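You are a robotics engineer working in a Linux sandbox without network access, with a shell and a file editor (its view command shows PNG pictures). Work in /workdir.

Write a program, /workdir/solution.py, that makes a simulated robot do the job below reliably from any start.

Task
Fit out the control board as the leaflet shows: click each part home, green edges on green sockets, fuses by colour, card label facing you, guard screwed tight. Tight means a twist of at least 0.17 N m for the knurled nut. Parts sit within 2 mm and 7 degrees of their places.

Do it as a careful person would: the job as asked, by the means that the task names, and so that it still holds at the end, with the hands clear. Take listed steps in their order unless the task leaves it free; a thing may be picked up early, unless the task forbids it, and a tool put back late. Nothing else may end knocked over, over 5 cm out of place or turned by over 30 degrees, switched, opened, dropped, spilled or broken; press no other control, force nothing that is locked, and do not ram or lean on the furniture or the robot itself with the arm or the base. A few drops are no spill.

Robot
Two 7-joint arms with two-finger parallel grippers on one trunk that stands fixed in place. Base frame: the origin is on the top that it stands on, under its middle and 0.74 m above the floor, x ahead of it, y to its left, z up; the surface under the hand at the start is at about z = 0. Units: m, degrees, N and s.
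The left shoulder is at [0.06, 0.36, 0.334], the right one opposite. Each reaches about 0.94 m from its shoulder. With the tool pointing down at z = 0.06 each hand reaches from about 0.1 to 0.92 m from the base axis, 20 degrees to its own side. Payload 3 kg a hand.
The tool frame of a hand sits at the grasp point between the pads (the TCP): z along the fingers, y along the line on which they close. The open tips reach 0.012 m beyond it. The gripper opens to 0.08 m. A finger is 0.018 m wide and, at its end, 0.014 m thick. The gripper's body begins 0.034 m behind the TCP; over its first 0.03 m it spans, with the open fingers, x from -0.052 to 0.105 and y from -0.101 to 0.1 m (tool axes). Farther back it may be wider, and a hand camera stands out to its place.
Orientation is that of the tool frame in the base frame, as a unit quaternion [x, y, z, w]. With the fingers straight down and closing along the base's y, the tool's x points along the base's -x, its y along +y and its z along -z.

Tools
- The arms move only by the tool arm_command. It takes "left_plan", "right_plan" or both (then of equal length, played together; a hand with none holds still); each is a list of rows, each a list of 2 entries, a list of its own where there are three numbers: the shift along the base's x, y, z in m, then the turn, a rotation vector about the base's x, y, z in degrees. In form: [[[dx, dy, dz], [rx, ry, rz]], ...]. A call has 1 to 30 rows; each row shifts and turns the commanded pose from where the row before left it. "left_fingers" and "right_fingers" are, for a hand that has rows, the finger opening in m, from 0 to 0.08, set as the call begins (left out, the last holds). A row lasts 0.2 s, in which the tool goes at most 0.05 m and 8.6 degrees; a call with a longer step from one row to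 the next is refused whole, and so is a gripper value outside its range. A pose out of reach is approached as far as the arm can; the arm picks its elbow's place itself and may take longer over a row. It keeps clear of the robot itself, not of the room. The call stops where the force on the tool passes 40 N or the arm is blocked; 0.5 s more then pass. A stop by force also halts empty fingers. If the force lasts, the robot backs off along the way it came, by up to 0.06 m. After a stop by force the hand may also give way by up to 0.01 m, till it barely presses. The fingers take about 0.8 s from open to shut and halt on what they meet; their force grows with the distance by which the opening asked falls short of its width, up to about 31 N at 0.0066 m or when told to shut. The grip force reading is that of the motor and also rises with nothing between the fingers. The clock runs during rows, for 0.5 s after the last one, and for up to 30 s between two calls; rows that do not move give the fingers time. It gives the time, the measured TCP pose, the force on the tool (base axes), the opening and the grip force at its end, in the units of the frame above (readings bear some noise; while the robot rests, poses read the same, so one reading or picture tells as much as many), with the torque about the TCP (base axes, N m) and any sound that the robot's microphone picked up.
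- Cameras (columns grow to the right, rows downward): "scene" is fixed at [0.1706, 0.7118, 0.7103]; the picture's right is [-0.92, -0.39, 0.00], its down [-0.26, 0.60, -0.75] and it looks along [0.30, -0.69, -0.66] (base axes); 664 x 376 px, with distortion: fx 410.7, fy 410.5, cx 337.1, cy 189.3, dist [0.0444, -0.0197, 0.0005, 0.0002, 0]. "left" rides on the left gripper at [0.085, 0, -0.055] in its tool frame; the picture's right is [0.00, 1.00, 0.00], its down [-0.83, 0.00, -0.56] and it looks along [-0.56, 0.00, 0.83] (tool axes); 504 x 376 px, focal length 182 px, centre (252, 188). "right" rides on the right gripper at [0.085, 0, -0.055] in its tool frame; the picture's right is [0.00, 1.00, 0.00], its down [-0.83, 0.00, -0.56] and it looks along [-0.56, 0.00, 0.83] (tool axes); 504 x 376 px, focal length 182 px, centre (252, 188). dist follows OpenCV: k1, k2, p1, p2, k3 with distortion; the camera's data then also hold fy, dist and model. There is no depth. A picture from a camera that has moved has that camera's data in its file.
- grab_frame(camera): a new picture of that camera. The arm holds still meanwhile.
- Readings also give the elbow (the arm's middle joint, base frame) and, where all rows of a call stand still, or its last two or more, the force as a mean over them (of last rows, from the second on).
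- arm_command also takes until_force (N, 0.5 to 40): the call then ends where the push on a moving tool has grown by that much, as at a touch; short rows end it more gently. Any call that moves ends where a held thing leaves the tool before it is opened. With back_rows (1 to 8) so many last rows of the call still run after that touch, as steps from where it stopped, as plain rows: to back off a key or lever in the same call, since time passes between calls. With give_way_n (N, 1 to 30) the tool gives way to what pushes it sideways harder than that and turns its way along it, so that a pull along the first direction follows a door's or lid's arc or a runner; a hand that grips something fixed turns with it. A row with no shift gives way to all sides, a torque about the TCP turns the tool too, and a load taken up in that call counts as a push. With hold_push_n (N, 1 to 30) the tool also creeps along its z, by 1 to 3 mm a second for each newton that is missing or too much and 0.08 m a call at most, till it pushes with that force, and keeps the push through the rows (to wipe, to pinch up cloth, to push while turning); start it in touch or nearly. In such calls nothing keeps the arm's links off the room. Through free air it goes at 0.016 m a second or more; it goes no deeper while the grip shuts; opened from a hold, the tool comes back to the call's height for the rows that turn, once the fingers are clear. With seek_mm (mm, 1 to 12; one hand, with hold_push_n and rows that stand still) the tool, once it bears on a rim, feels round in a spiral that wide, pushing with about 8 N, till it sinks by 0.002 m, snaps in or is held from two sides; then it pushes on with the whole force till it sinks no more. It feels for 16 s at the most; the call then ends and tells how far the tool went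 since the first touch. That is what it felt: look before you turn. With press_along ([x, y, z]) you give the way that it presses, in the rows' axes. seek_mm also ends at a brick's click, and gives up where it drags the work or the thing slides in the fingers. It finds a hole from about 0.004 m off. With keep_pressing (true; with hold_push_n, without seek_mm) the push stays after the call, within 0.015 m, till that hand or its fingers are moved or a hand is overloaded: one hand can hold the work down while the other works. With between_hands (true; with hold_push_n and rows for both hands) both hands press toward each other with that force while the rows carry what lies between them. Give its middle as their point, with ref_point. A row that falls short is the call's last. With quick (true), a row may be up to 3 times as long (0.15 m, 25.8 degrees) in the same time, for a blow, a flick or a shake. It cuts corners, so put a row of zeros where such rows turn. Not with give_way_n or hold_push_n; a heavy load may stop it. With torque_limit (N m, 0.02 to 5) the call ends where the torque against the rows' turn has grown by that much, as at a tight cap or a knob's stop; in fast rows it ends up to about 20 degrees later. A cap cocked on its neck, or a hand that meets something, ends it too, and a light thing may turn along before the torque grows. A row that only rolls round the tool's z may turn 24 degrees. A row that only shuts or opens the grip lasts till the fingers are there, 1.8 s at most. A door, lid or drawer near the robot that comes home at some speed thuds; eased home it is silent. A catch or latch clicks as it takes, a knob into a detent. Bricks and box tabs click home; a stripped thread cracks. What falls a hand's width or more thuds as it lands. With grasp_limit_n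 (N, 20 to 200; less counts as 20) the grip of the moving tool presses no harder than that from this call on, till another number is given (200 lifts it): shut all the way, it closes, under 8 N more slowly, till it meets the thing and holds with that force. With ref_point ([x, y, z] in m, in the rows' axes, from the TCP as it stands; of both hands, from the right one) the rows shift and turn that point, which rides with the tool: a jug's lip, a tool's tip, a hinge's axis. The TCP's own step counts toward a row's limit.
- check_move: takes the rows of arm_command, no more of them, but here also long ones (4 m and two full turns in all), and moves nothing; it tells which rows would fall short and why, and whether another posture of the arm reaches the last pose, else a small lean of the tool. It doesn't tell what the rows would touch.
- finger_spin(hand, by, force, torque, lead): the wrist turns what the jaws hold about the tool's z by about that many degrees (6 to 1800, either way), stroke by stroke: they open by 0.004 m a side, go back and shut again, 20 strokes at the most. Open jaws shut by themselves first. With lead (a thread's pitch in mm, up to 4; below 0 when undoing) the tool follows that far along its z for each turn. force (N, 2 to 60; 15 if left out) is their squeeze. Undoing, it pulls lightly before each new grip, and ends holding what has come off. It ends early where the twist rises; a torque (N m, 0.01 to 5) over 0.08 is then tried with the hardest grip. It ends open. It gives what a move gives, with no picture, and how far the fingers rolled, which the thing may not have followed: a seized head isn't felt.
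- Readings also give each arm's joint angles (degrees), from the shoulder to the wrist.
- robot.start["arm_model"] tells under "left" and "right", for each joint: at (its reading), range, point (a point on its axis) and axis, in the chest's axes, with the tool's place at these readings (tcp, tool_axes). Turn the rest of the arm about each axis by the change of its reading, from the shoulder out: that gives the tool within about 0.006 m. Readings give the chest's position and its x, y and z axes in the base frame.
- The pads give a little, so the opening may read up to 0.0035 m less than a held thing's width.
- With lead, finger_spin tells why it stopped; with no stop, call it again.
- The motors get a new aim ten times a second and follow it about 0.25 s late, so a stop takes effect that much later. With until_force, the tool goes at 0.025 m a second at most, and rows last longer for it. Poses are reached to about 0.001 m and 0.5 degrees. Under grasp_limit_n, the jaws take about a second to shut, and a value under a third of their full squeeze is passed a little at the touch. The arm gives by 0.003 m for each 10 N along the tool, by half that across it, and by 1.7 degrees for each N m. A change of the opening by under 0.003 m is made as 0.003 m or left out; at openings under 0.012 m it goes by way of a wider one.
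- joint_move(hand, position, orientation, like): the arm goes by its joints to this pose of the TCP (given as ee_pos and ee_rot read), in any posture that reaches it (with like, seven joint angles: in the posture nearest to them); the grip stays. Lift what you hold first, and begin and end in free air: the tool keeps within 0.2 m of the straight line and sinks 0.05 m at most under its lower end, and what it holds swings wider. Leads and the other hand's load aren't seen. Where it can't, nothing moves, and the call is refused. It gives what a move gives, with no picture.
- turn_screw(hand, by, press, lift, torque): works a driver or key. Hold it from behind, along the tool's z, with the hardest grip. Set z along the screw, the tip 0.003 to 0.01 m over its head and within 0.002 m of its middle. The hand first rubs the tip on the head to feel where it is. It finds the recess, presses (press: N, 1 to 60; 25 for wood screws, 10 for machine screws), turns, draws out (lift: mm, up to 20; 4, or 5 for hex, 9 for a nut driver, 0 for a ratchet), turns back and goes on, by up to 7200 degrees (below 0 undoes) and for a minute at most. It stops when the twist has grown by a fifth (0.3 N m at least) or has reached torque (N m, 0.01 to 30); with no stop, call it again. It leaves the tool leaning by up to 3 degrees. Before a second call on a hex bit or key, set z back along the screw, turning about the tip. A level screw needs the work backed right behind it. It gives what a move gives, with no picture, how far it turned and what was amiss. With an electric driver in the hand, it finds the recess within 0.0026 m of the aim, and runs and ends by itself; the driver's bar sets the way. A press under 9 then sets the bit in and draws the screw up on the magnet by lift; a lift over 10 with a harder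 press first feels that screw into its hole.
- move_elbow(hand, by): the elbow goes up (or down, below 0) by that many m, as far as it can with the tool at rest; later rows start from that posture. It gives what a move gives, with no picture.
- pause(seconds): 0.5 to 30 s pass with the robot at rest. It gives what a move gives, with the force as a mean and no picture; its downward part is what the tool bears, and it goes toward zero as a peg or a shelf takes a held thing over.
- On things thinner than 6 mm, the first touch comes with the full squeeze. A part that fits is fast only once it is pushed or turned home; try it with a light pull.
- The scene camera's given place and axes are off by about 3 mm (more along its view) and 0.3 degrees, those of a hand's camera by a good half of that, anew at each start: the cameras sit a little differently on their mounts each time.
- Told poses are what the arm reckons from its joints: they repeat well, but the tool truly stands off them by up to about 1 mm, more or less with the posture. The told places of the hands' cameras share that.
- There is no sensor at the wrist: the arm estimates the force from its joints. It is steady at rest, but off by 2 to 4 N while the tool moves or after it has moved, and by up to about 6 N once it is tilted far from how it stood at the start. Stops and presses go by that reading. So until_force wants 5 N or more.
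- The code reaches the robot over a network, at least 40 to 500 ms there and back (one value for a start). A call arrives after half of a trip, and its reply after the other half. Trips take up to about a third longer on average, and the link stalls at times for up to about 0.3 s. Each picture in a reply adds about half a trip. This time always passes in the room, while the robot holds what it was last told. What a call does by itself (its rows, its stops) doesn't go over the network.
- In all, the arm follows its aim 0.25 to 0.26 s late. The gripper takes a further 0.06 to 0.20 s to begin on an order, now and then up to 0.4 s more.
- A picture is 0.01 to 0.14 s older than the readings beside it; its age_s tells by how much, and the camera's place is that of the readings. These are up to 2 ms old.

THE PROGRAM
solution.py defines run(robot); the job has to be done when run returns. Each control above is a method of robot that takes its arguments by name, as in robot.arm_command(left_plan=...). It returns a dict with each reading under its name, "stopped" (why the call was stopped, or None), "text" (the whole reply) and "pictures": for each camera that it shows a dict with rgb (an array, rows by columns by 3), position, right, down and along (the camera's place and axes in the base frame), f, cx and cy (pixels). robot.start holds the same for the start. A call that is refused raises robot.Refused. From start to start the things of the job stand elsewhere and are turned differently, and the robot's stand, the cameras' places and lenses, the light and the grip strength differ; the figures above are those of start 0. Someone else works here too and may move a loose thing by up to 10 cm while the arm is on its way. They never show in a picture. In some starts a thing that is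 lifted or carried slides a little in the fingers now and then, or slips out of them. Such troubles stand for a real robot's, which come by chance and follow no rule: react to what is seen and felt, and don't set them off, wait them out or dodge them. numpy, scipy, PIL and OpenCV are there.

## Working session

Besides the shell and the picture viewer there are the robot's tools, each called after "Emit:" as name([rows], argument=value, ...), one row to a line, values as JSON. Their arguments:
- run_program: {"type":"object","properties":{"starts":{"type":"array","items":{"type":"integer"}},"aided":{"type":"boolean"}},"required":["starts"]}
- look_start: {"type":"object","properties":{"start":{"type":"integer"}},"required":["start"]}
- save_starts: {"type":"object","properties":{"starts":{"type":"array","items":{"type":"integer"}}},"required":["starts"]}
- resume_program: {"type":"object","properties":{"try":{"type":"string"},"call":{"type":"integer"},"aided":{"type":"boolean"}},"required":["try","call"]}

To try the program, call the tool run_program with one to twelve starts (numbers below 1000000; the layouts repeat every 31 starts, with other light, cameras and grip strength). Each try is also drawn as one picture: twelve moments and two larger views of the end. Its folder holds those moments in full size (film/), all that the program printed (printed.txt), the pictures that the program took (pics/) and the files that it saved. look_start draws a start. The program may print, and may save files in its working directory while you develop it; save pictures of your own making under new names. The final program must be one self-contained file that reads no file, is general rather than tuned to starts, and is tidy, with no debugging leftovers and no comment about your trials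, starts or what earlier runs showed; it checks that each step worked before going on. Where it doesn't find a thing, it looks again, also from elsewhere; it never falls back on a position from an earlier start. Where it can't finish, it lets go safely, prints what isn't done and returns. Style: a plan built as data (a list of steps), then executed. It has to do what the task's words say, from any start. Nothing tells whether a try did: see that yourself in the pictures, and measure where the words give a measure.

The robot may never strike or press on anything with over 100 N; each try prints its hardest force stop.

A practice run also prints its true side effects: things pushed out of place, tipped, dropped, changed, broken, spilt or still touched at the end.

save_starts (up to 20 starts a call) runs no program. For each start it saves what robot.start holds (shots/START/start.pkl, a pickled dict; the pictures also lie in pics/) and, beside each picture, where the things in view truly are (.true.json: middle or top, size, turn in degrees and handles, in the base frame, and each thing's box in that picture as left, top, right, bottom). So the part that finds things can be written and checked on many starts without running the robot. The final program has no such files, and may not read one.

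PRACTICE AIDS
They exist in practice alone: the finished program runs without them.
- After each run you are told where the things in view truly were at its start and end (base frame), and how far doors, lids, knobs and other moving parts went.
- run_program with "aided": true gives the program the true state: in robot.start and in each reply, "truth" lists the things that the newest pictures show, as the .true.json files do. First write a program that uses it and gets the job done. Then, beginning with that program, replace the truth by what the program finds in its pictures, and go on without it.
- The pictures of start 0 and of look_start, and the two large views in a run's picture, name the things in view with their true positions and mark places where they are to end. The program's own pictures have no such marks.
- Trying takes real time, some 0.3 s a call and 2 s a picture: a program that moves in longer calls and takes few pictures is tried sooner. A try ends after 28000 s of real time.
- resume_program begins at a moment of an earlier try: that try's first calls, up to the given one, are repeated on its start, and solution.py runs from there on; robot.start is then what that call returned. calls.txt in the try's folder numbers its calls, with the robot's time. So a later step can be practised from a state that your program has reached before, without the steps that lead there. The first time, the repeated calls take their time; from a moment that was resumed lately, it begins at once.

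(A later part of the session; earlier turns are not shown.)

```bash
cd /workdir && cat src/d_models.py; cat hook.py chaos.py
```

```text
# ---------------------------------------------------------------- the things (millimetres, z up from the table)

PCB_TOP, SOCKET_TOP, CARD_SLOT_TOP, POST_TOP, STUD_TOP = 14.6, 23.1, 28.6, 46, 62


def socket(material, x, y, outer, inner, top=SOCKET_TOP, sides=None):
    inside, outside = rectangle(x, y, *inner), rectangle(x, y, *outer)
    body = tube(sides or material, outside, inside, PCB_TOP, top - 0.2) + box('slot', x, y, *inner, PCB_TOP, PCB_TOP + 1)
    return body + tube(material, outside, inside, top - 0.2, top)


def socket_pair(x, y, apart):
    return joined(*[socket(colour, x, y + side * apart / 2, (23.1, 5.2), (20.7, 2.4))
                    for colour, side in (('green', 1), ('black', -1))])


DRIVER_YS = [-56, -28, 0, 28, 56]
FRONT_X, MODULE_Y, BLUE_Y, YELLOW_Y, CARD_Y, POST_Y = -58, -8, 72, 38, -62, 85
BOARD_MESH = joined(
    box('white', -28, 0, 135.2, 209.6, 0, 3.2), box('red', -28, 0, 120, 196, 13, PCB_TOP),
    box('black', -29, -29, 13.8, 13.8, PCB_TOP, 16), box('white', -30, -47, 4, 10, PCB_TOP, 17.3),
    *[socket_pair(0, y, 12.7) + rod('steel', 24, y, 7, PCB_TOP, 20.7) for y in DRIVER_YS],
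    socket_pair(FRONT_X, MODULE_Y, 22.9),
    socket('blue', FRONT_X, BLUE_Y, (10, 24.4), (3.2, 16.7)), socket('yellow', FRONT_X, YELLOW_Y, (10, 24.4), (3.2, 16.7)),
    socket('white', FRONT_X, CARD_Y, (8, 30.2), (4.3, 26.2), CARD_SLOT_TOP, 'mirror'),
    *[rod('mirror', 0, y, 10.2, PCB_TOP, POST_TOP - 0.2, 6) + rod('brass', 0, y, 10.2, POST_TOP - 0.2, POST_TOP, 6)
      + rod('steel', 0, y, 6, POST_TOP, STUD_TOP) + box('white', -28, np.sign(y) * 116, 23.2, 21.6, 0, 3.2)
      for y in (-POST_Y, POST_Y)])
BOARD_BLOCKS = [
    block(-28, 0, 138, 212, 0, 3), block(-28, 0, 26, 256, 0, 3), block(-28, 0, 120, 196, 0, 16),
    block(0, 0, 24, 130, 0, SOCKET_TOP), block(24, 0, 8, 120, 0, 20.7), block(FRONT_X, MODULE_Y, 24, 29, 0, SOCKET_TOP),
    block(FRONT_X, 55, 10, 59, 0, SOCKET_TOP), block(FRONT_X, CARD_Y, 8, 30.2, 0, CARD_SLOT_TOP),
    *[block(0, y, 0, 0, 0, STUD_TOP, 5) for y in (-POST_Y, POST_Y)]]

RACK_FLOOR = 4.8
RACK_SLOTS = [(-50, 17, 12.5), (0, 17, 12.5), (50, 26, 18)]          # x, length, top
RACK_MESH = joined(box('white', 0, 0, 150, 32, 0, RACK_FLOOR), *[
    tube('white', rectangle(x, 0, long + 6, 10), rectangle(x, 0, long, 3), RACK_FLOOR, top, 'slot')
    for x, long, top in RACK_SLOTS])
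CARD_IN_RACK = at(50, 0, RACK_FLOOR)
RACK_BLOCKS = [block(0, 0, 150, 32, 0, RACK_FLOOR)] + [block(x, 0, long + 6, 10, 0, top) for x, long, top in RACK_SLOTS]

LEAFLET_FACE = at(-96.5, 0, 0, Ry(30))          # its z runs up the sheet, which leans away
LEAFLET_MESH = box('white', 1, 0, 2, 420, 0, 306).placed(LEAFLET_FACE) + box('white', 76, 0, 41, 420, 0, 265)
LEAFLET_BLOCKS = placed([block(22, 0, 56, 440, 0, 312)], LEAFLET_FACE) + [block(76, 0, 60, 440, 0, 270)]
LEAFLET_PICTURES = [(136, 224, 100, 55), (0, 220, 82, 42), (-155, 217, 88, 45), (139, 130, 110, 55), (19, 130, 95, 52),
                    (-135, 125, 66, 32), (136, 34, 66, 32), (0, 48, 98, 50), (-135, 43, 98, 55)]

STAND_MESH = joined(
    rod('black', 0, 0, 98, 0, 70, 12), box('black', -28, 0, 186, 48, 70, 104), rod('black', 0, 0, 50, 104, 500),
    *[rod('white', 50, y, 170, 0, 420, 12) + box('white', -20, y, 150, 190, 0, 20) for y in (-360, 360)])
MAST_BLOCKS = [block(0, 0, 0, 0, 0, 84, 50), block(-28, 0, 186, 48, 84, 104), block(0, 0, 0, 0, 0, 1000, 27)]
BASE_BLOCKS = [b for y in (-360, 360) for b in (block(20, y, 80, 0, 0, 140, 72), block(-20, y, 150, 190, 0, 20),
                                                block(60, y, 0, 0, 140, 400, 70))]


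def pin_rows(apart):
    """The green and the black pin row of a plug-in part."""
    return joined(*[
        joined(box(colour, x, 0, 2.6, 20.4, 6, 8.2), box(colour, x, 0, 2.5, 20.4, 10.2, 12.1),
               *[box('pin', x, (i - 3.5) * 2.54, 0.9, 0.9, 0, 6) for i in range(8)])
        for colour, x in (('green', -apart / 2), ('black', apart / 2))])


def fuse_mesh(colour):
    return joined(box(colour, 0, 0, 18, 4, 6.4, 17), box(colour, 0, 0, 19, 5.2, 17, 19.4),
                  *[box('steel', x, 0, 5.3, 0.8, 0, 6.4) for x in (-4.7, 4.7)])


DRIVER_MESH = joined(
    pin_rows(12.7), box('white', 0, 0, 15.2, 20.6, 8.2, 10.2), box('mint', -7.65, 0, 0.1, 20.4, 8.2, 10.2),
    box('blue', 0, 0, 9, 13.2, 10.2, 13.8), *[box('blue', 0, i * 3, 9, 1.2, 13.8, 23.9) for i in range(-2, 3)])
MODULE_MESH = joined(pin_rows(22.9), box('navy', 0, 0, 25.4, 32, 8.2, 10.2), box('steel', 0, -3, 17, 16.2, 10.2, 12.7))
CARD_MESH = box('black', 0, 0, 24, 2.1, 0, 32) + box('label', 0, -1.1, 21, 0.1, 8.5, 30.5)
NUT_MESH = joined(*[tube('brass', circle(0, 0, wide, 16), circle(0, 0, 6.1, 16), z0, z1, 'slot')
                    for wide, z0, z1 in ((12, 0, 4.5), (23.8, 4.5, 14.3))])
GUARD_MESH = joined(
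    *[box('teal', 0, y, 155, 4.5, 0, 10) for y in (-16.75, 16.75)],
    *[box('teal', x, 0, 3.7, 29, 0, 10) for x in (-75.65, -42.5, -14.2, 14.2, 42.5, 75.65)],
    *[tube('teal', circle(x, 0, 22.6), circle(x, 0, 7.5), 0, 10) for x in (-POST_Y, POST_Y)])


CAMERA = at(85, 0, -55, np.array([[0, 1, 0], [-0.827, 0, -0.5622], [-0.5622, 0, 0.827]]).T)     # in the tool frame


def pads_mesh(opening):
    return joined(*[box('pad', 0, side * (opening / 2 / MM + 7), 18, 14, -7, 11) for side in (-1, 1)])


def knuckles_mesh(opening):
    """The rest of what a hand's camera sees of that hand, in the tool frame."""
    return joined(box('white', 0, 0, 42, 200, -90, -34),
                  *[box('white', 0, side * (opening / 2 / MM + 16), 20, 21, -36, -7) for side in (-1, 1)])


def hand_blocks(opening):
    """The fingers, body, camera, camera mount and flange, in the tool frame."""
    gap = opening / 2 / MM
    fingers = [block(0, side * (gap + out), 18, thick, z0, z1) for side in (-1, 1)
               for out, thick, z0, z1 in ((7, 14, -7, 12), (12, 16, -20, -7), (17, 20, -36, -20))]
    body = [block(0, 0, 48, 204, -66, -33), block(0, 0, 62, 204, -106, -62), block(0, 0, 96, 96, -160, -104)]
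    return fingers + body + placed([block(0, 0, 48, 48, -28, 2)], CAMERA) + [block(55, 0, 70, 46, -95, -58), block(-37, 0, 30, 44, -90, -41)]


@dataclass(eq=False)
class Grasp:
    """The tool's pose in a part's frame, and the part's width between the jaws."""
    pose: Pose
    width: float
    cost: float = 0.0
    slack: float = 0.0          # how much narrower it may get as it turns square to the pads
    leeway: float = 3 * MM      # how much higher it may be taken


def grasp(tcp, along, camera, width, cost=0.0):
    """A grasp with the fingers pointing along one axis and the camera standing out toward another."""
    return Grasp(at(*tcp, np.array([camera, np.cross(along, camera), along]).T), width * MM, cost)


def grasps_from_above(z, width, yaws=(0, 180), tilt=0):
    """Grasps with the TCP at the height z, closing along the part's y, leaning about a point near the pads' middle."""
    return [Grasp(at(0, 0, z - 4, Rz(yaw) @ Ry(tilt) @ DOWN).backed(4 * MM), width * MM, 1.5 * abs(tilt)) for yaw in yaws]


def grasps_from_beside(axis, reach, z, width, lean=0):
    """Grasps of a part's lower end from either side, which leave its top to the other hand."""
    c, s = np.cos(np.radians(lean)), np.sin(np.radians(lean))
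    return [grasp(out * reach + z * Z, s * Z - c * out, -c * Z - s * out, width) for out in (axis, -axis)]


def grasps_from_below(axis, z, width):
    return [grasp(z * Z, Z, side * np.cross(axis, Z), width, 20) for side in (1, -1)]


@dataclass(eq=False)
class Kind:
    """A kind of thing. A part's frame has z up from its lower end as it sits on the board."""
    name: str
    mesh: Mesh
    rests: list                                     # (way it can lie, degrees after which it looks the same again)
    fitting: list = field(default_factory=list)     # grasps in which it can be put in its place
    passing: list = field(default_factory=list)     # grasps from which the other hand can take it in one of those
    yaws: tuple = (0,)                              # the turns with which it fits its place
    blocks: list = None

    def __post_init__(self):
        self.corners = np.unique(self.mesh.quads.reshape(-1, 3), axis=0)
        self.middle = (self.corners.min(0) + self.corners.max(0)) / 2
        size, quads = np.ptp(self.corners, axis=0), self.mesh.quads
        self.edges = np.unique(np.linspace(quads, np.roll(quads, 1, axis=1), 9).reshape(-1, 3).round(4), axis=0)
        self.core = self.middle + size * list(itertools.product(np.linspace(-0.25, 0.25, 5), repeat=3))
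        self.blocks = self.blocks or [Block(Pose(self.middle), size / 2)]

    def settled(self, pose):
        """The pose in which it comes to rest when it is let go on the table."""
        R = pose.R
        up = max((Rz(yaw) @ rest[2] for rest, _ in self.rests for yaw in self.yaws), key=lambda up: up @ R[2])
        tipping = turn_by(np.degrees(np.arccos(min(up @ R[2], 1))) * unit(np.cross(up, R[2])))
        return self.lying(R @ tipping if up @ R[2] > 0.5 else R, pose @ self.middle)

    def lying(self, R, spot, level=0.0):
        """Its pose when it rests at that level, turned by R, with its middle over the spot."""
        x, y = np.asarray(spot[:2]) - (R @ self.middle)[:2]
        return Pose((x, y, level - (self.corners @ R[2]).min()), R)


ROUND = tuple(range(0, 360, 15))

DRIVER = Kind(
    'stepper driver', DRIVER_MESH,
    [(R, 360) for R in (Ry(105) @ Rz(180), Ry(105), UPRIGHT, Rx(180), Rx(105), Rx(-105))],
    grasps_from_above(26.5, 12.5),
    grasps_from_beside(X, 7.2, 3.4, 20.4) + grasps_from_beside(Y, 6, 1.8, 15.2, 5) + grasps_from_below(Y, 0.4, 20.4))
BLUE_FUSE, YELLOW_FUSE = (Kind(
    colour + ' fuse', fuse_mesh(colour), [(Rx(87), 360), (UPRIGHT, 180), (Ry(88), 360)],
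    grasps_from_above(26.2, 4.6), grasps_from_beside(Y, 10, 2.6, 17.5, 2) + grasps_from_beside(X, 7, 2, 4.6),
    (0, 180))
    for colour in ('blue', 'yellow'))
MODULE = Kind(
    'wireless module', MODULE_MESH, [(R, 360) for R in (UPRIGHT, Rx(180), Ry(88), Ry(-88))],
    grasps_from_above(17.7, 31.6), grasps_from_below(X, 0, 25.6))
CARD = Kind(
    'memory card', CARD_MESH, [(Rx(90), 180), (Rx(-90), 360)],
    [grasp for tilt in (0, 15, -15, 30, -30, 45) for grasp in grasps_from_above(31.2 + abs(tilt) / 15, 2.1, tilt=tilt)],
    grasps_from_beside(Y, 12, 7, 24, 2))
GUARD = Kind('guard', GUARD_MESH, [(UPRIGHT, 180)], grasps_from_above(14.5, 37.6), yaws=(0, 180))
NUT = Kind(
    'knurled nut', NUT_MESH, [(UPRIGHT, 1), (Rx(180), 1), (Ry(90), 360)], grasps_from_above(14.5, 24.6, ROUND),
    grasps_from_beside(X, 8, 5, 24.6, 30) + grasps_from_below(X, 0, 24.6) + grasps_from_below(Y, 0, 24.6),
    blocks=[block(0, 0, 0, 0, 0, 14, 12.4)])
SMALL_KINDS = [DRIVER, BLUE_FUSE, YELLOW_FUSE, MODULE, NUT]
BOARD = Kind('board', BOARD_MESH, [(UPRIGHT, 360)], blocks=BOARD_BLOCKS)
RACK = Kind('rack', RACK_MESH, [(UPRIGHT, 180)], blocks=RACK_BLOCKS)
LEAFLET = Kind('leaflet', LEAFLET_MESH, [(UPRIGHT, 360)], blocks=LEAFLET_BLOCKS)


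@dataclass(eq=False)
class Thing:
    kind: Kind
    pose: Pose
    share: float = 1.0          # of the edges round it that its model explains
    amount: float = 0.0

    @property
    def mesh(self):
        return self.kind.mesh.placed(self.pose)

    @property
    def blocks(self):
        return placed(self.kind.blocks, self.pose)

    @property
    def middle(self):
        return self.pose @ self.kind.middle

    @property
    def level(self):
        """How high above the table it rests."""
        lowest = (self.pose @ self.kind.corners)[:, 2].min()
        return lowest if lowest > 2 * MM else 0.0

    @property
    def merit(self):
        """The evidence for it, marked down unless it lies in its usual way."""
        return self.amount * (1.0 if self.pose.R[2] @ self.kind.rests[0][0][2] > 0.9 else 0.85)


# ================= development hooks
import pickle, time, traceback, sys, builtins
np.set_printoptions(precision=4, suppress=True, linewidth=200)
_LOG = open('log.txt', 'w', buffering=1)
_S = dict(n=0, pic=0, clock=0, depth=0, truth=None, fit=None)
def log(*a): builtins.print(f"{_S['n']:4d} {_S['clock']:6.1f} " + ' ' * _S['depth'], *a, file=_LOG)
def print(*a):
    log('PRINT', *a); builtins.print(_S['n'], *a)
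def _mm(p): return '[' + ' '.join(f'{v * 1e3:.1f}' for v in p) + ']'
def attitude(R):
    axis = np.cross(-Z, R[:, 2])
    lean = unit(axis) * np.degrees(np.arctan2(norm(axis), -R[2, 2]))
    return heading(-turn_by(-lean) @ R), lean
def _att(R):
    y, l = attitude(R); return f'y{y:.0f} l{l[0]:.0f},{l[1]:.0f}'
def _d(o):
    if isinstance(o, Arm): return o.hand
    if isinstance(o, Step): return o.name
    if isinstance(o, Pose): return _mm(o.p) + _att(o.R)
    if isinstance(o, Thing): return f'{o.kind.name}{_mm(o.middle)}h{heading(o.pose.R):.0f} up{o.pose.R[2].round(2)} s{o.share:.2f}'
    if isinstance(o, Way): return f'Way({o.cost:.0f} {o.hand} {_d(o.thing)} w{o.grasp.width * 1e3:.1f} meet {_d(o.meeting)} aside {_d(o.aside)})'
    if isinstance(o, (float, np.floating)): return f'{o:.4f}'
    if isinstance(o, (bool, np.bool_, int, str)) or o is None: return str(o)
    return '.'
class Spy:
    def __init__(s, r): s.r = r; s.start = r.start; s.Refused = r.Refused; s.last = dict(r.start)
    def __getattr__(s, name):
        def call(**k):
            _S['n'] += 1
            try: r = getattr(s.r, name)(**k)
            except s.Refused as e: log('REFUSED', name, str(e)[:200]); raise
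            _S['clock'] = r.get('clock', _S['clock'])
            if name == 'grab_frame':
                c = k['camera']; _S['truth'] = r.get('truth')
                pickle.dump(dict(r['pictures'][c], truth=r.get('truth'), reads={a: b for a, b in s.last.items() if a != 'pictures'}), open(f"p{_S['n']:04d}.pkl", 'wb'))
                log('. pic', c)
            elif name == 'check_move':
                bad = [f'{a}: {b}' for a, b in r.items() if 'short' in a]
                if bad: log('. check', str(bad)[:300])
            else:
                s.last.update(r); h = k.get('hand') or ('left' if 'left_plan' in k else 'right')
                o = {a: b for a, b in k.items() if 'plan' not in a and a not in ('like', 'position', 'orientation', 'hand')}
                extra = [l for l in r['text'].split('\n') if not l.startswith(('left', 'right', 'chest', 'clock', 'stopped', 'stops so'))]
                log('.', h[0], name[:5], len(k.get(h + '_plan', ())), ' '.join(f"{a.split('_')[-1]}={b if not isinstance(b, float) else round(b, 4)}" for a, b in o.items()), '->',
                    _d(Pose(r[h + '_ee_pos'], Rotation.from_quat(r[h + '_ee_rot']).as_matrix())), 'F', r[h + '_contact_force'], 'T', r[h + '_wrist_torque'][2], 'op', r[h + '_opening'], r[h + '_grip_force'],
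                    'q', ' '.join(f'{q:.0f}' for q in r[h + '_joint angles']), (r['stopped'] or '').split(';')[0][:150], str(extra)[:300] if extra else '')
            return r
        return call
def _wrap(cls, name):
    f = getattr(cls, name)
    def g(self, *a, **k):
        log(name, *[_d(x) for x in a]); _S['depth'] += 1; t = time.process_time()
        try:
            r = f(self, *a, **k)
        finally: _S['depth'] -= 1
        if r is not None: log(name, '=', _d(r), f'cpu {time.process_time() - t:.1f}')
        if name in ('look_again', 'look_at_offer'): _err(r)
        if name == 'inspect_load': log('  load', _mm(self.load.pose.p - self.grasp.pose.inverse().p), f'sw{turn_between(self.grasp.pose.inverse().R, self.load.pose.R)[1]:.1f}', f's{self.load.share:.2f}'); _err(self.held)
        if name == 'survey':
            for t in self.table.things(): log('  found', _d(t))
        return r
    setattr(cls, name, g)
def _err(thing):
    if _S['truth']:
        t = min(_S['truth'], key=lambda t: norm(t['centre'] - thing.middle)); log('  TRUTH', t['name'], t['centre'], t.get('yaw'), t.get('tilt'), 'err', _mm(thing.middle - t['centre']))
for _n in [n for n, f in vars(Fitter).items() if callable(f) and n not in ('__init__', 'clear_for', 'rest', 'grip_again')]: _wrap(Fitter, _n)
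_wrap(Planner, 'best_way'); _wrap(Arm, 'inspect_load')
for _s in PLAN: _s.action = getattr(Fitter, _s.action.__name__)
_run = run
def run(robot):
    try: _run(Spy(robot))
    except Exception:
        log(traceback.format_exc()); builtins.print(traceback.format_exc()[-400:])
    log('END cpu', time.process_time())

# ================= forced drops (development only)
import random
_rng = random.Random()
_C = dict(mode=None)
_carry = Fitter.carry_out
def _carry_out(self, step, wanted):
    p = 0.2 if step.kind is DRIVER else 0.4
    _C['mode'] = _rng.choice(['board', 'travel']) if _rng.random() < p else None
    return _carry(self, step, wanted)
Fitter.carry_out = _carry_out
def _drop(arm):
    _C['mode'] = None; name = arm.load.kind.name; arm.load = None
    arm.set_fingers(arm.opening + 0.01); log('DROP', name); arm.set_fingers(0)
    raise Lost(f'the {name} slipped (forced)')
_swing = Arm.swing
def _swing2(self, posture):
    if self.load and _C['mode'] == 'travel' and _rng.random() < 0.6:
        _swing(self, self.joints + _rng.uniform(0.1, 0.8) * (posture - self.joints)); _drop(self)
    return _swing(self, posture)
Arm.swing = _swing2
_aim = Fitter.aim
def _aim2(self, arm, step):
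    r = _aim(self, arm, step)
    if _C['mode'] == 'board':
        if step.kind is not NUT or _rng.random() < 0.6: arm.shift((_rng.uniform(-0.02, 0.02), _rng.uniform(-0.02, 0.02), 0.015))
        else: arm.move_to(r.raised(0.012))
        _drop(arm)
    return r
Fitter.aim = _aim2
```

```bash
cd /workdir && cat src/e_seeing.py; cat tmp/b14.py sub.py
```

```text
# ---------------------------------------------------------------- finding things

TABLE_LOW, TABLE_HIGH = np.array([0.0, -0.60]), np.array([0.72, 0.68])                         # the part that is searched


def table_colour(pictures):
    return np.median(np.vstack([picture['rgb'][:240:4, ::4].reshape(-1, 3) for picture in pictures]), 0)


def hand_view(picture, opening, mount, white):
    """A hand camera's picture as a View. It also bears the tool's pose and the jaws' opening."""
    u, _, vt = np.linalg.svd([picture['right'], picture['down'], picture['along']])
    R = u @ vt
    tool = Pose(picture['position'], R.T) @ CAMERA.inverse()
    view = View((picture['rgb'] / white).astype(np.float32), picture['position'] + R.T @ mount, R, picture['f'],
                (picture['cx'], picture['cy']), (pads_mesh(opening) + knuckles_mesh(opening)).placed(tool))
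    view.tool, view.opening = tool, opening
    return view


def contrast(view, others):
    """How each pixel differs from the bare table round it, in opponent colours, and where nothing is in the way."""
    clear = ~covered(view, view.blocker + others, 4)
    table = np.ones_like(view.image)
    for tint, low, high, sigma in ((0.16, 0.5, 1.5, 40), (0.10, 0.72, 1.13, 14)):
        ratio = view.image / table
        plain = np.ptp(ratio, axis=2) / ratio.mean(2).clip(0.05) < tint
        weight = (clear & plain & (ratio.mean(2) > low) & (ratio.mean(2) < high)).astype(np.float32)[..., None]
        sums = cv2.resize(blurred(shrunk(np.dstack([view.image * weight, weight]), 4), sigma / 4), tuple(view.size))
        table = (sums[..., :3] + 0.02 * table) / (sums[..., 3:] + 0.02)
    return (view.image / table - 1) @ OPPONENT.T * clear[..., None], clear


def discount(view, known):
    """Notes what lies behind any small part in the picture, and takes what that accounts for off its contrast."""
    labels = view.render(known, view.whole)
    colours = np.zeros((labels.max() + 1, 3), np.float32)
    for label in np.unique(labels[view.clear & (labels > 0)]):
        colours[label] = np.median(view.seen[view.clear & (labels == label)], 0)
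    view.behind, kernel = colours[labels], np.ones((3, 3), np.uint8)
    view.odd = view.seen - view.seen.clip(cv2.erode(view.behind, kernel), cv2.dilate(view.behind, kernel))


def sampled(image, pixels):
    pixels = (pixels - 0.5).astype(np.float32)
    return cv2.remap(image, pixels[..., 0], pixels[..., 1], cv2.INTER_LINEAR)


def best_first(things):
    return sorted(things, key=lambda thing: -thing.merit)


def at_rest(kind, spot, level=0.0, step=18):
    """The kind in each of its rests and turns, lying at that level over the spot."""
    return [Thing(kind, kind.lying(Rz(yaw) @ rest, spot, level)) for rest, period in kind.rests for yaw in range(0, period, step)]


def tumbled(kind, spot):
    """The kind in every attitude in which it may come to lie on other things, with its middle at the spot."""
    if kind is GUARD:
        turns = [Rz(yaw) @ Ry(pitch) for yaw in range(0, 180, 6) for pitch in range(-21, 22, 7)]
    else:
        turns = [Rz(yaw) @ Ry(tilt) @ Rz(roll) for yaw in range(0, 360, 24) for tilt in range(0, 181, 30)
                 for roll in range(0, 360 if tilt % 180 and kind is not NUT else 1, 30 if 30 < tilt < 150 else 45)]
    return [Thing(kind, Pose(spot - R @ kind.middle, R)) for R in turns]


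def matches(view, guesses, reach, fine=2):
    """Each of the guesses, which share a spot, at its best place within reach of that; the best first."""
    width, reach = np.array([0.007, reach]) * view.f / norm(view.p - guesses[0].middle)
    reach = int(reach) + 1
    odd = (view.odd - blurred(view.odd, width)) * view.clear[..., None]
    odd = cv2.copyMakeBorder(odd, reach, reach, reach, reach, cv2.BORDER_CONSTANT)
    found = []
    for thing in guesses:
        mesh, middle = thing.mesh, thing.middle
        low, high = window = view.window(mesh, int(1.5 * width))
        if (high - low).min() < 5:
            continue
        colours = (expected_colours(mesh) - 1) @ OPPONENT.T - view.behind[low[1]:high[1], low[0]:high[0]].mean((0, 1))
        colours[0] = 0
        template = shrunk(np.take(colours, view.render(mesh, window, fine), axis=0), fine)
        template = blurred(template, LENS_BLUR) - blurred(template, width)
        around = odd[low[1]:high[1] + 2 * reach, low[0]:high[0] + 2 * reach]
        _, overlap, _, place = cv2.minMaxLoc(cv2.matchTemplate(around, template, cv2.TM_CCORR))
        energy = float((template ** 2).sum()) + 1e-6
        gain = np.clip(overlap / energy, 0.5, 1.2)
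        moved = view.point_at(view.project(middle) + np.array(place) - reach, middle[2])
        found.append(Thing(thing.kind, thing.pose.shifted(moved - middle), amount=gain * (2 * overlap - gain * energy)))
    return best_first(found)


GREENS = [MATERIALS.index('green'), MATERIALS.index('mint')]
LYING = (8, 8, 0.5, 15)                 # how far a fit may go: mm along x, y, z, then degrees about z, x, y
LEANING = (8, 8, 4, 15, 12, 12)


def refined(views, thing, spread=LYING, scales=(1.6, 1.0, 0.6, 0.6), fine=3, context=NOTHING):
    """The thing fitted to the pictures."""
    middle = thing.middle
    pixel = min(norm(view.p - middle) / view.f for view in views)
    turn = np.degrees(pixel / np.linalg.norm(thing.kind.corners - thing.kind.middle, axis=1).max())

    def posed(x):
        R = turn_by(np.r_[x[4:], 0]) @ Rz(x[3]) if len(x) > 4 else Rz(x[3])
        return Pose(middle + x[:3] * MM, R) @ thing.pose.shifted(-middle)

    steps = np.array([pixel / MM] * 3 + [turn] * 3)[:len(spread)] * 0.6
    x, share, amount = fit_model(views, lambda x: thing.kind.mesh.placed(posed(x)), spread, steps, scales, fine, context)
    return Thing(thing.kind, posed(x), share, amount)


def refined_in_hand(view, load, context=NOTHING):
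    """The load, which can only slide and swing between the pads, fitted to its own hand's picture."""
    bare = View(view.image, view.p, view.R, view.f, view.centre, knuckles_mesh(view.opening).placed(view.tool))
    context += pads_mesh(view.opening).placed(view.tool)
    swing = np.degrees(0.4 * MM / np.linalg.norm(load.pose @ load.kind.corners, axis=1).max())

    def fitted(guess, scales, fine):
        def posed(x):
            return Pose(x[:3] * MM, Ry(x[3])) @ guess

        x, share, amount = fit_model([bare], lambda x: load.kind.mesh.placed(view.tool @ posed(x)), (1, 0.3, 1.3, 1),
                                     np.array([0.4, 0.4, 0.4, swing]), scales, fine, context)
        return Thing(load.kind, posed(x), share, amount)

    across = unit(np.cross(Y, load.middle - CAMERA.p))
    rough = [fitted(load.pose.shifted(across * slide * MM), (1.6, 1.0), 2) for slide in (0, -2, 2, -4, 4, -6.5, 6.5)]
    best = max(rough, key=lambda fit: fit.share - 10 * norm(fit.middle - load.middle))
    return fitted(best.pose, (1.0, 0.6, 0.6), 3)


def mark_fit(view, thing):
    """How well the picture bears out the thing's marks: a green and a black edge, or a light label."""
    mesh = thing.mesh
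    window = view.window(mesh, 1)
    if (window[1] - window[0]).min() < 3:
        return 0.0
    materials = view.render(mesh + Mesh(view.blocker.quads, 0 * view.blocker.labels), window, 2) // 6
    red, green, blue = view.crop(window).transpose(2, 0, 1)
    if thing.kind is CARD:
        wanted, seen = np.float32(materials == MATERIALS.index('label')), green - 0.7
    else:
        wanted = np.isin(materials, GREENS) - np.float32(materials == MATERIALS.index('black'))
        seen = (green - np.maximum(red, blue)) / (green + 0.1) - 0.15
    return float((shrunk(wanted, 2) * seen.clip(-0.15, 0.15)).sum())


def turned_about(thing):
    return replace(thing, pose=thing.pose @ Pose(R=Rz(180)))


def is_turned_about(views, thing, evidence):
    """Whether the pictures show the thing's marks on the other side than its pose has them."""
    keyed = thing.kind in (DRIVER, MODULE, CARD)
    return keyed and sum(mark_fit(view, turned_about(thing)) - mark_fit(view, thing) for view in views) > evidence


def right_way_round(views, thing, evidence=2):
    return turned_about(thing) if is_turned_about(views, thing, evidence) else thing


def colours_agree(views, thing):
    """Whether the pictures have the thing's own tints where it lies, rather than those of what is behind it."""
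    tints = ((expected_colours(thing.mesh) - 1) @ OPPONENT.T)[:, 1:]
    with_it = without = 0
    for view in views:
        labels = view.render(thing.mesh, view.whole)
        seen = view.seen[labels > 0, 1:]
        with_it += norm(seen - tints[labels[labels > 0]])
        without += norm(seen - view.behind[labels > 0, 1:])
    return with_it < 0.75 * without


def distinct(things, count):
    """The first few of the things that aren't near copies of one before them."""
    kept = []
    for thing in things:
        if not any(other.kind is thing.kind and norm(turn_between(other.pose.R, thing.pose.R)) < 25
                   and norm(other.middle - thing.middle) < 0.012 for other in kept):
            kept.append(thing)
        if len(kept) == count:
            break
    return kept


def best_views(views, point, count):
    """The pictures that show the point largest, with nothing of the hand before it."""
    def shows(view):
        u, v = view.project(point).astype(int)
        return 8 < u < view.size[0] - 8 and 8 < v < view.size[1] - 8 and view.clear[v - 6:v + 7, u - 6:u + 7].all()

    return sorted(filter(shows, views), key=lambda view: norm(view.p - point))[:count]


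def find_leaflet(views, others):
    """The leaflet's pose, from the red pictures printed on it; the other things' red doesn't count."""
    y, z = np.meshgrid(np.arange(-203, 210, 14), np.arange(7, 306, 14))
    red = np.any([(abs(y - py) < wide / 2) & (abs(z - pz) < high / 2) for py, pz, wide, high in LEAFLET_PICTURES], 0)
    points = LEAFLET_FACE @ (np.stack([0 * y, y, z], -1).reshape(-1, 3) * MM)
    weights = red.ravel() - red.mean()
    maps = []
    for view in views:
        redness = (view.image[..., 0] - view.image[..., 1:].max(2)) / (view.image[..., 0] + 0.2)
        maps.append(np.clip(redness * 6 - 0.5, 0, 1) * ~covered(view, view.blocker + others, 3))
    best = np.array([[0.60, 0.05, 0.0]])
    for spans, counts, sigma, keep in (((0.1, 0.45, 24), (11, 31, 9), 4, 25), ((0.012, 0.015, 3), (5, 3, 3), 2, 4),
                                       ((0.004, 0.008, 1.5), (5, 5, 5), 1.5, 1)):
        around = list(itertools.product(*[np.linspace(-s, s, n) for s, n in zip(spans, counts)]))
        tries = (best[:, None] + around).reshape(-1, 3)
        world = (points @ Rz(tries[:, 2]).transpose(0, 2, 1) + (tries * [1, 1, 0])[:, None]).astype(np.float32)
        scores = sum(sampled(blurred(red_map, sigma), view.project(world)) @ weights for view, red_map in zip(views, maps))
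        best = tries[np.argsort(-scores)[:keep]]
    return Pose(best[0] * [1, 1, 0], Rz(best[0, 2]))


def pixel_grid(view):
    return np.dstack(np.meshgrid(*map(np.arange, view.size))) + 0.5


def plan_view(views):
    """The pictures merged into one from straight above, two millimetres to the pixel."""
    size = np.round((TABLE_HIGH - TABLE_LOW)[::-1] / 0.002).astype(int)
    middle = (TABLE_HIGH + TABLE_LOW) / 2
    plan = View(np.zeros((size[1], size[0], 3), np.float32), np.r_[middle, 20.0], np.array([[0, 1.0, 0], [1, 0, 0], [0, 0, -1]]),
                20 / 0.002, size / 2)
    points = plan.point_at(pixel_grid(plan), 0.007)
    layers = np.array([sampled(view.odd, view.project(points)) for view in views])
    weights = np.array([(sampled(view.clear.astype(np.float32), view.project(points)) > 0.99)
                        / np.linalg.norm(points - view.p, axis=2) ** 6 for view in views])
    plan.seen = ((layers * weights[..., None]).sum(0) / (weights.sum(0)[..., None] + 1e-9)).astype(np.float32)
    plan.clear = weights.sum(0) > 0
    discount(plan, NOTHING)
    return plan


def find_large(views, plan, kind, step):
    """The one board, rack or guard anywhere on the table."""
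    guesses = matches(plan, at_rest(kind, plan.p, step=step), 0.64, fine=1)
    fits = [refined(near, guess, scales=(2.5, 1.5, 0.8, 0.6), fine=2) for guess in distinct(guesses, 4)
            if (near := best_views(views, guess.middle, 2))]
    return max(fits, key=lambda thing: thing.share, default=None)


def coloured(view):
    return np.hypot(view.seen[..., 1], view.seen[..., 2]) > 0.13


def covered(view, mesh, margin):
    return grown(view.render(mesh, view.whole) > 0, margin)


def small_spots(view, mask):
    """The middles of the mask's patches that have about the size of a part."""
    merged = cv2.morphologyEx(mask.astype(np.uint8), cv2.MORPH_CLOSE, np.ones((3, 3), np.uint8))
    _, _, stats, middles = cv2.connectedComponentsWithStats(merged)
    spots = []
    for (_, _, wide, high, area), middle in zip(stats[1:], middles[1:]):
        spot = view.point_at(middle + 0.5, 0.007)
        pixel = norm(spot - view.p) / view.f / MM
        if area * pixel ** 2 > 35 and max(wide, high) * pixel < 62:
            spots.append(spot)
    return spots


def lying_or_leaning(views, thing, context):
    """The thing fitted to the pictures, with another tilt and height only if that explains them much better."""
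    lying = refined(views, thing, LYING, (0.8, 0.6), context=context)
    leaning = refined(views, lying, LEANING, (1.2, 0.8, 0.8, 0.6), context=context)
    return leaning if leaning.amount > 1.1 * lying.amount else lying


def recognised(views, kinds, spot, level, context, reach=0.012):
    """What lies at the spot, and how: pairs of pictures suggest poses, until all of them bear one out."""
    fits = []
    for first in range(0, len(views), 2):
        pair, rough = views[first:first + 2], []
        for kind in kinds:
            found = [distinct(matches(view, at_rest(kind, spot, level), reach), 4) for view in pair]
            rough += [refined(pair, guess, LEANING if level else LYING, (1.2, 0.8), 2, context)
                      for guess in distinct(itertools.chain(*zip(*found)), 3 if len(kinds) > 1 else 5)]
        fits += [refined(views, fit, LYING, (0.8, 0.6, 0.6), 3, context) for fit in distinct(best_first(rough), 3)]
        if any(fit.share > 0.6 for fit in fits):
            break
    return right_way_round(views, best_first(fits)[0]) if fits else None


def tinted(colours, kind):
    """Where the colours have one of the kind's own tints; for the card, where they are black."""
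    strength = np.hypot(colours[..., 1], colours[..., 2])
    if kind is CARD:
        return (colours[..., 0] < -0.5) & (strength < 0.08)
    tints = [(OPPONENT @ COLOURS[MATERIALS[material]])[1:] for material in np.unique(kind.mesh.labels // 6)]
    return np.any([colours[..., 1:] @ unit(tint) > np.maximum(0.1, 0.87 * strength) for tint in tints if norm(tint) > 0.2], 0)


def stray_spots(views, kind, places, count):
    """The points over the places where most pictures have the kind's tints and the known things don't account for them."""
    points, size = places[:, None] + np.arange(0.004, 0.08, 0.004)[:, None] * Z, np.ptp(kind.corners, axis=0).max()
    votes = seeing = 0
    for view in views:
        new = tinted(view.seen, kind) & view.clear & ~grown(tinted(view.behind, kind), 2)
        pixels = view.project(points)
        votes += np.sqrt(sampled(blurred(np.float32(new), 0.2 * size * view.f / view.p[2]), pixels))
        seeing += sampled(np.float32(view.clear), pixels)
    votes, points, spots = (votes / (seeing + 1.5)).ravel(), points.reshape(-1, 3), []
    while len(spots) < count and votes.max() > 0.15:
        spots.append(points[votes.argmax()])
        votes[np.linalg.norm((points - spots[-1]) * [1, 1, 0.3], axis=1) < 0.8 * size] = 0
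    return spots


def found_tumbled(views, kind, spot, context):
    """The kind fitted to the pictures near the spot, however it lies there."""
    reach = np.ptp(kind.corners, axis=0).max() / 3
    found = [distinct(matches(view, tumbled(kind, spot), reach), 5) for view in views[:3]]
    rough = [refined(views[:3], guess, LEANING, (2.0, 1.4, 1.0, 0.8), 2, context) for guess in distinct(itertools.chain(*zip(*found)), 10)]
    fits = [refined(views, fit, LEANING, (1.2, 0.8, 0.6, 0.6), 3, context) for fit in distinct(best_first(rough), 3)]
    return right_way_round(views, best_first(fits)[0]) if fits else None


def card_in_rack(views, rack):
    """The rack, turned so that its long slot is where a card fits the pictures best, and the card upright in it."""
    near, found = best_views(views, rack.middle, 4), []
    for holder in (rack, turned_about(rack)):
        card = Thing(CARD, holder.pose @ CARD_IN_RACK)
        card = turned_about(card) if card.pose.R[0, 1] < 0 else card
        fit = refined(near, card, scales=(0.8, 0.6), context=holder.mesh)
        card = turned_about(card) if is_turned_about(views, fit, 2) else card
        found.append((holder, replace(card, share=fit.share, amount=fit.amount)))
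    return max(found, key=lambda pair: pair[1].amount)
exec(open('/workdir/tmp/scn.py').read())
for a in sys.argv[1:]:
    run,n,*k=a.split(':'); tb,step=scene(run,int(n)); step=PLAN[int(k[0])] if k else step; tb.loose=[t for t in tb.loose if t.kind in [s.kind for s in PLAN[PLAN.index(step):]]]; pl=Planner(tb); t0=time.time(); w=pl.best_way(step); print(a,step.name,wd(w),'t%.0f'%(time.time()-t0))
    for th in [t for t in tb.loose if t.kind is step.kind]:
        print('  ',desc(th))
        for h in SIDES:
            for w in pl.rough_takes(th,h,3):
                tool=th.pose@w.grasp.pose
                print('     ',h,round(w.cost),'g%.0f'%w.grasp.cost,'w%.1f'%(w.grasp.width*1e3),'bite %.1f'%(bite(th,tool)*1e3),'miss %.1f'%(1e3*max(missed(th,t) for t in astray(tool))),(tool.p*1e3).round(),tool.R[:,2].round(2),tool.R[:,1].round(2),'base %.0f'%(1e3*clearances(carried(hand_balls(round((w.grasp.width+SPARE)/MM)),approach(tool)),BASE_BLOCKS).min()))
def sub(f,a,b,n=1):
    f='/workdir/src/'+f+'.py' if '.' not in f else f
    s=open(f).read(); assert s.count(a)>=1,(f,a); open(f,'w').write(s.replace(a,b) if n==0 else s.replace(a,b,n))
def between(f,a,b,new):
    f='/workdir/src/'+f+'.py' if '.' not in f else f
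    s=open(f).read(); i=s.index(a); j=s.index(b,i) if b else len(s); open(f,'w').write(s[:i]+new+s[j:])
```

```bash
cd /workdir && cat ev.sh sh.sh tmp/tr.py tmp/v2.py tmp/scn.py; ls runs | tail -15; grep -n "DROP\|PRINT\|carry_out" runs/039_start249/log.txt | cut -c1-150
```

```text
#!/bin/sh
# ev.sh run from to kind
awk -v a=$2 -v b=$3 '$1>=a && $1<=b' runs/$1/log.txt | grep -E "PRINT|DROP|best_way =|found .*$4|look_again =|look_at_offer =|TRUTH|  load " | grep -v "s1.00$" | sed -E 's/ +/ /g; s/stepper //g; s/memory //g; s/wireless //; s/ cpu.*//' | cut -d' ' -f2,4- | cut -c1-${5:-170}
#!/bin/sh
# sh.sh run from to [width]
awk -v a=$2 -v b=$3 '$1>=a && $1<=b' runs/$1/log.txt | grep -v -E "  found |\. pic|best_way [a-z]+ |recover|fetch|reach_in [lr]" | sed -E "s/\['stops so far[^]]*\]//; s/ +/ /g; s/arm_c //; s/stopped in //; s/\((left|right) hand\)//; s/the force on the tool changed by as much.*/TOUCH/; s/ cpu [0-9.]+//; s/stepper //g; s/.head pan[^]]*\].,? ?//; s/ T [-0-9.]+//; s/ \[\]//; s/ along=\[0, 0, -1\]//; s/ q( -?[0-9]+){7}//" | cut -d' ' -f2,4- | cut -c1-${4:-150}
import pickle,glob,sys
d,name,a,b=sys.argv[1],sys.argv[2],int(sys.argv[3]),int(sys.argv[4]); last=None
for f in sorted(glob.glob(f'/workdir/runs/{d}/p*.pkl')):
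    n=int(f[-8:-4])
    if a<=n<=b:
        t=pickle.load(open(f,'rb')).get('truth') or []
        o=sorted((x['centre'],x.get('yaw'),x.get('tilt')) for x in t if name in x['name'] and (len(sys.argv)>5 or abs(x['centre'][2]-0.029)>0.0015))
        if o!=last: print(n,o)
        last=o
import pickle,sys,numpy as np,cv2
d=sys.argv[1]; box=list(map(int,sys.argv[2].split(','))); s=float(sys.argv[3]); ims=[]
for n in sys.argv[4:]:
    p=pickle.load(open(f'/workdir/runs/{d}/p{int(n):04d}.pkl','rb')); im=np.array(p['rgb'])[box[1]:box[3],box[0]:box[2],::-1]
    ims.append(cv2.resize(np.ascontiguousarray(im),None,fx=s,fy=s,interpolation=cv2.INTER_CUBIC))
cv2.imwrite('/workdir/tmp/v.png',np.hstack(ims))
exec(open('/workdir/tmp/t8.py').read().split("if __name__")[0])
KINDS={k.name:k for k in (DRIVER,BLUE_FUSE,YELLOW_FUSE,MODULE,CARD,GUARD,NUT,BOARD,RACK,LEAFLET)}
def desc(t): return f'{t.kind.name.split()[-1]}{(t.middle*1e3).round().astype(int)} up{t.pose.R[2].round(2)} s{t.share:.2f}'
def wd(w): return w and (round(w.cost),w.hand,desc(w.thing),'meet' if w.meeting else '','aside' if w.aside else '')
def scene(run,n):
    g=f'/workdir/tmp/scene_{run}_{n}.pkl'; P=lambda t:t and (t.kind.name,t.pose.p,t.pose.R,t.share); U=lambda t:t and Thing(KINDS[t[0]],Pose(t[1],t[2]),t[3])
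    if not os.path.exists(g):
        S=surveys(run); f=f'/workdir/tmp/board{run}.pkl'
        if not os.path.exists(f): b=replay(run,S[0])[0].board; pickle.dump((b.pose.p,b.pose.R),open(f,'wb'))
        s=min(S,key=lambda s:abs(s['n']-n)); tb,V=replay(run,s,Thing(BOARD,Pose(*pk(f))))
        pickle.dump((s['step'],[P(t) for t in (tb.leaflet,tb.board,tb.rack)],[P(t) for t in tb.loose],[P(t) for t in tb.seated],[(b.pose.p,b.pose.R,b.half,b.radius) for b in tb.clutter]),open(g,'wb'))
    step,big,loose,seated,cl=pk(g); tb=Table(); tb.leaflet,tb.board,tb.rack=map(U,big); tb.loose=list(map(U,loose)); tb.seated=list(map(U,seated)); tb.clutter=[Block(Pose(p,R),h,r) for p,R,h,r in cl]
    return tb,PLAN[step]
036_start247
037_start247
038_start247
039_start248
039_start249
039_start250
039_start251
039_start254
039_start255
039_start256
039_start260
039_start262
039_start265
039_start270
039_start278
3:   2    2.2  carry_out driver E1 .
161:  69  122.2  carry_out = True cpu 93.3
162:  69  122.2  carry_out driver E0 .
260: 118  196.3  carry_out = True cpu 3.7
261: 118  196.3  carry_out driver Z .
377: 180  305.6     DROP stepper driver
379: 181  306.8   PRINT driver Z: the stepper driver slipped (forced)
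623: 293  493.8  carry_out = True cpu 143.3
624: 293  493.8  carry_out driver Y .
651: 305  540.6       DROP stepper driver
653: 306  541.8   PRINT driver Y: the stepper driver slipped (forced)
899: 421  732.9  carry_out = True cpu 153.1
900: 421  732.9  carry_out driver X .
903: 421  732.9   PRINT driver X: no stepper driver is found within reach
1021: 463  786.7   PRINT driver X: no stepper driver is found within reach
1131: 500  860.8   PRINT driver X: no stepper driver is found within reach
1242: 538  940.2   PRINT driver X: no stepper driver is found within reach
1353: 576 1015.4   PRINT driver X: no stepper driver is found within reach
1464: 614 1093.3   PRINT driver X: no stepper driver is found within reach
1574: 651 1170.8   PRINT driver X: no stepper driver is found within reach
1685: 689 1246.1   PRINT driver X: no stepper driver is found within reach
1687: 689 1246.1  carry_out = False cpu 786.2
1688: 689 1246.1  PRINT Not done: driver X, blue fuse, yellow fuse, wireless module, memory card, guard, right nut, left nut
```

```bash
cd /workdir && ./py tmp/tr.py 039_start249 driver 160 470 | cut -c1-260; ./ev.sh 039_start249 170 470 driver 150; ./sh.sh 039_start249 176 182; ./sh.sh 039_start249 300 307
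```

```text
165 [([0.4, 0.266, 0.008], 110.0, 105), ([0.407, -0.123, 0.005], -94.0, 0), ([0.44, 0.253, 0.117], 90.0, 45), ([0.452, 0.224, 0.008], -50.0, 105)]
178 [([0.343, 0.14, 0.055], -90.0, 0), ([0.4, 0.266, 0.008], 110.0, 105), ([0.407, -0.123, 0.005], -94.0, 0), ([0.452, 0.224, 0.008], -50.0, 105)]
187 []
178 load [-1.0 -0.0 1.6] sw1.2 s0.73
178 TRUTH driver [0.343, 0.14, 0.055] -90.0 0 err [-0.4 0.8 -0.2]
180 DROP driver
181 PRINT driver Z: the driver slipped (forced)
224 found driver[185.5 208.2 13.0]h26 up[ 0. 0. -1.] s0.85
224 found driver[399.9 265.7 8.8]h109 up[ 0.97 0. -0.26] s0.84
224 found driver[452.6 223.7 8.6]h-50 up[ 0.97 0. -0.26] s0.83
224 best_way = Way(348 right driver[399.9 265.7 8.8]h109 up[ 0.97 0. -0.26] s0.84 w22.9 meet None aside [429.1 36.2 10.5]y-161 l25,-71)
230 look_again = driver[399.2 265.9 8.4]h110 up[ 0.97 0. -0.26] s0.91
244 best_way = Way(64 left driver[440.0 40.0 7.4]h19 up[ 0.97 0. -0.26] s1.00 w20.4 meet [440.0 258.7 111.3]y90 l-135,0 aside None)
251 look_again = driver[440.5 40.2 7.5]h17 up[ 0.97 0. -0.26] s0.92
261 load [0.2 0.0 -1.5] sw1.2 s0.53
266 look_at_offer = driver[440.2 250.2 118.6]h90 up[0.72 0. 0.69] s0.69
279 load [0.8 0.1 -0.3] sw2.1 s0.68
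293 best_way = Way(361 right driver[452.6 223.7 8.6]h-50 up[ 0.97 0. -0.26] s0.83 w22.9 meet None aside [409.2 284.0 10.5]y160 l-26,-70)
299 look_again = driver[451.6 224.6 8.8]h-52 up[ 0.97 0. -0.26] s0.57
305 DROP driver
306 PRINT driver Y: the driver slipped (forced)
349 found driver[433.7 222.0 11.0]h25 up[ 0. -0.97 -0.26] s0.83
349 best_way = Way(418 right driver[433.7 222.0 11.0]h25 up[ 0. -0.97 -0.26] s0.83 w18.2 meet None aside [428.5 41.0 13.0]y85 l-7,-75)
356 look_again = driver[433.2 222.4 10.9]h24 up[ 0. -0.97 -0.26] s0.79
371 best_way = Way(71 left driver[440.0 40.0 9.9]h-95 up[ 0. -0.97 -0.26] s1.00 w15.2 meet [439.9 -220.5 112.1]y1 l-132,-1 aside None)
379 look_again = driver[440.9 39.9 9.9]h-86 up[ 0. -0.97 -0.26] s0.77
389 load [0.9 -0.1 -1.2] sw1.6 s0.52
394 look_at_offer = driver[441.4 -227.7 119.9]h180 up[ 0.01 -0.75 0.66] s0.41
408 load [0.5 0.0 1.8] sw0.9 s0.68
421 PRINT driver X: no driver is found within reach
463 PRINT driver X: no driver is found within reach
176 . r joint 0 -> [342.6 139.5 71.0]y90 l0,-0 F [0.3, 1.7, -0.5] op 0.0119 43.2 
176 go_to = True
178 inspect_load . .
178 load [-1.0 -0.0 1.6] sw1.2 s0.73
178 TRUTH driver [0.343, 0.14, 0.055] -90.0 0 err [-0.4 0.8 -0.2]
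178 aim = [342.2 139.2 44.4]y90 l1,-0
179 . r 3 -> [323.0 129.7 85.3]y90 l0,-0 F [1.2, 1.3, 0.1] op 0.0119 43.4 
180 . r 1 fingers=0.0219 -> [323.0 129.7 85.2]y90 l0,-0 F [1.2, 1.4, 0.2] op 0.022 0.0 
180 DROP driver
181 . r 1 fingers=0.0 -> [323.0 129.7 85.1]y90 l0,-0 F [1.1, 1.3, 0.1] op 0.0 33.6 
181 PRINT driver Z: the driver slipped (forced)
181 travel right [240.0 -710.0 330.0]y-60 l0,-0
181 go_to right .
182 . r joint 0 -> [528.1 -342.7 274.6]y12 l-3,-0 F [1.0, 3.1, -1.5] op 0.0 33.0 
300 . r 3 -> [443.5 231.5 39.4]y-37 l-12,-16 F [-0.6, 0.5, -1.8] op 0.035 0.0 
301 . r 13 force=6 -> [450.3 226.2 15.4]y-37 l-12,-16 F [2.4, 2.9, 1.0] op 0.035 0.1 
301 reach_in = True
302 . r 1 fingers=0.0 -> [450.2 226.3 15.4]y-37 l-12,-16 F [2.3, 2.9, 0.9] op 0.0203 43.0 
302 take = True
303 . r 9 -> [432.9 238.9 89.0]y-37 l-12,-16 F [-0.2, 1.2, -2.7] op 0.0199 43.6 
303 put_down right [409.2 284.0 10.5]y160 l-26,-70
303 travel right [397.3 283.2 87.5]y-5 l-2,-20
303 go_to right .
304 . r joint 0 -> [420.2 251.6 75.0]y-22 l-9,-18 F [0.3, 1.6, -3.2] op 0.0199 43.5 
305 . r 1 fingers=0.0299 -> [420.3 251.5 74.7]y-22 l-10,-18 F [-0.3, 1.5, -3.1] op 0.0301 0.1 
305 DROP driver
306 . r 1 fingers=0.0 -> [420.3 251.5 74.7]y-22 l-10,-18 F [-0.4, 1.4, -3.1] op 0.0 32.5 
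306 PRINT driver Y: the driver slipped (forced)
306 travel right [240.0 -710.0 330.0]y-60 l0,-0
306 go_to right .
307 . r joint 0 -> [469.0 114.6 216.7]y0 l2,-1 F [-0.9, 1.8, -2.4] op 0.0 32.2 
```

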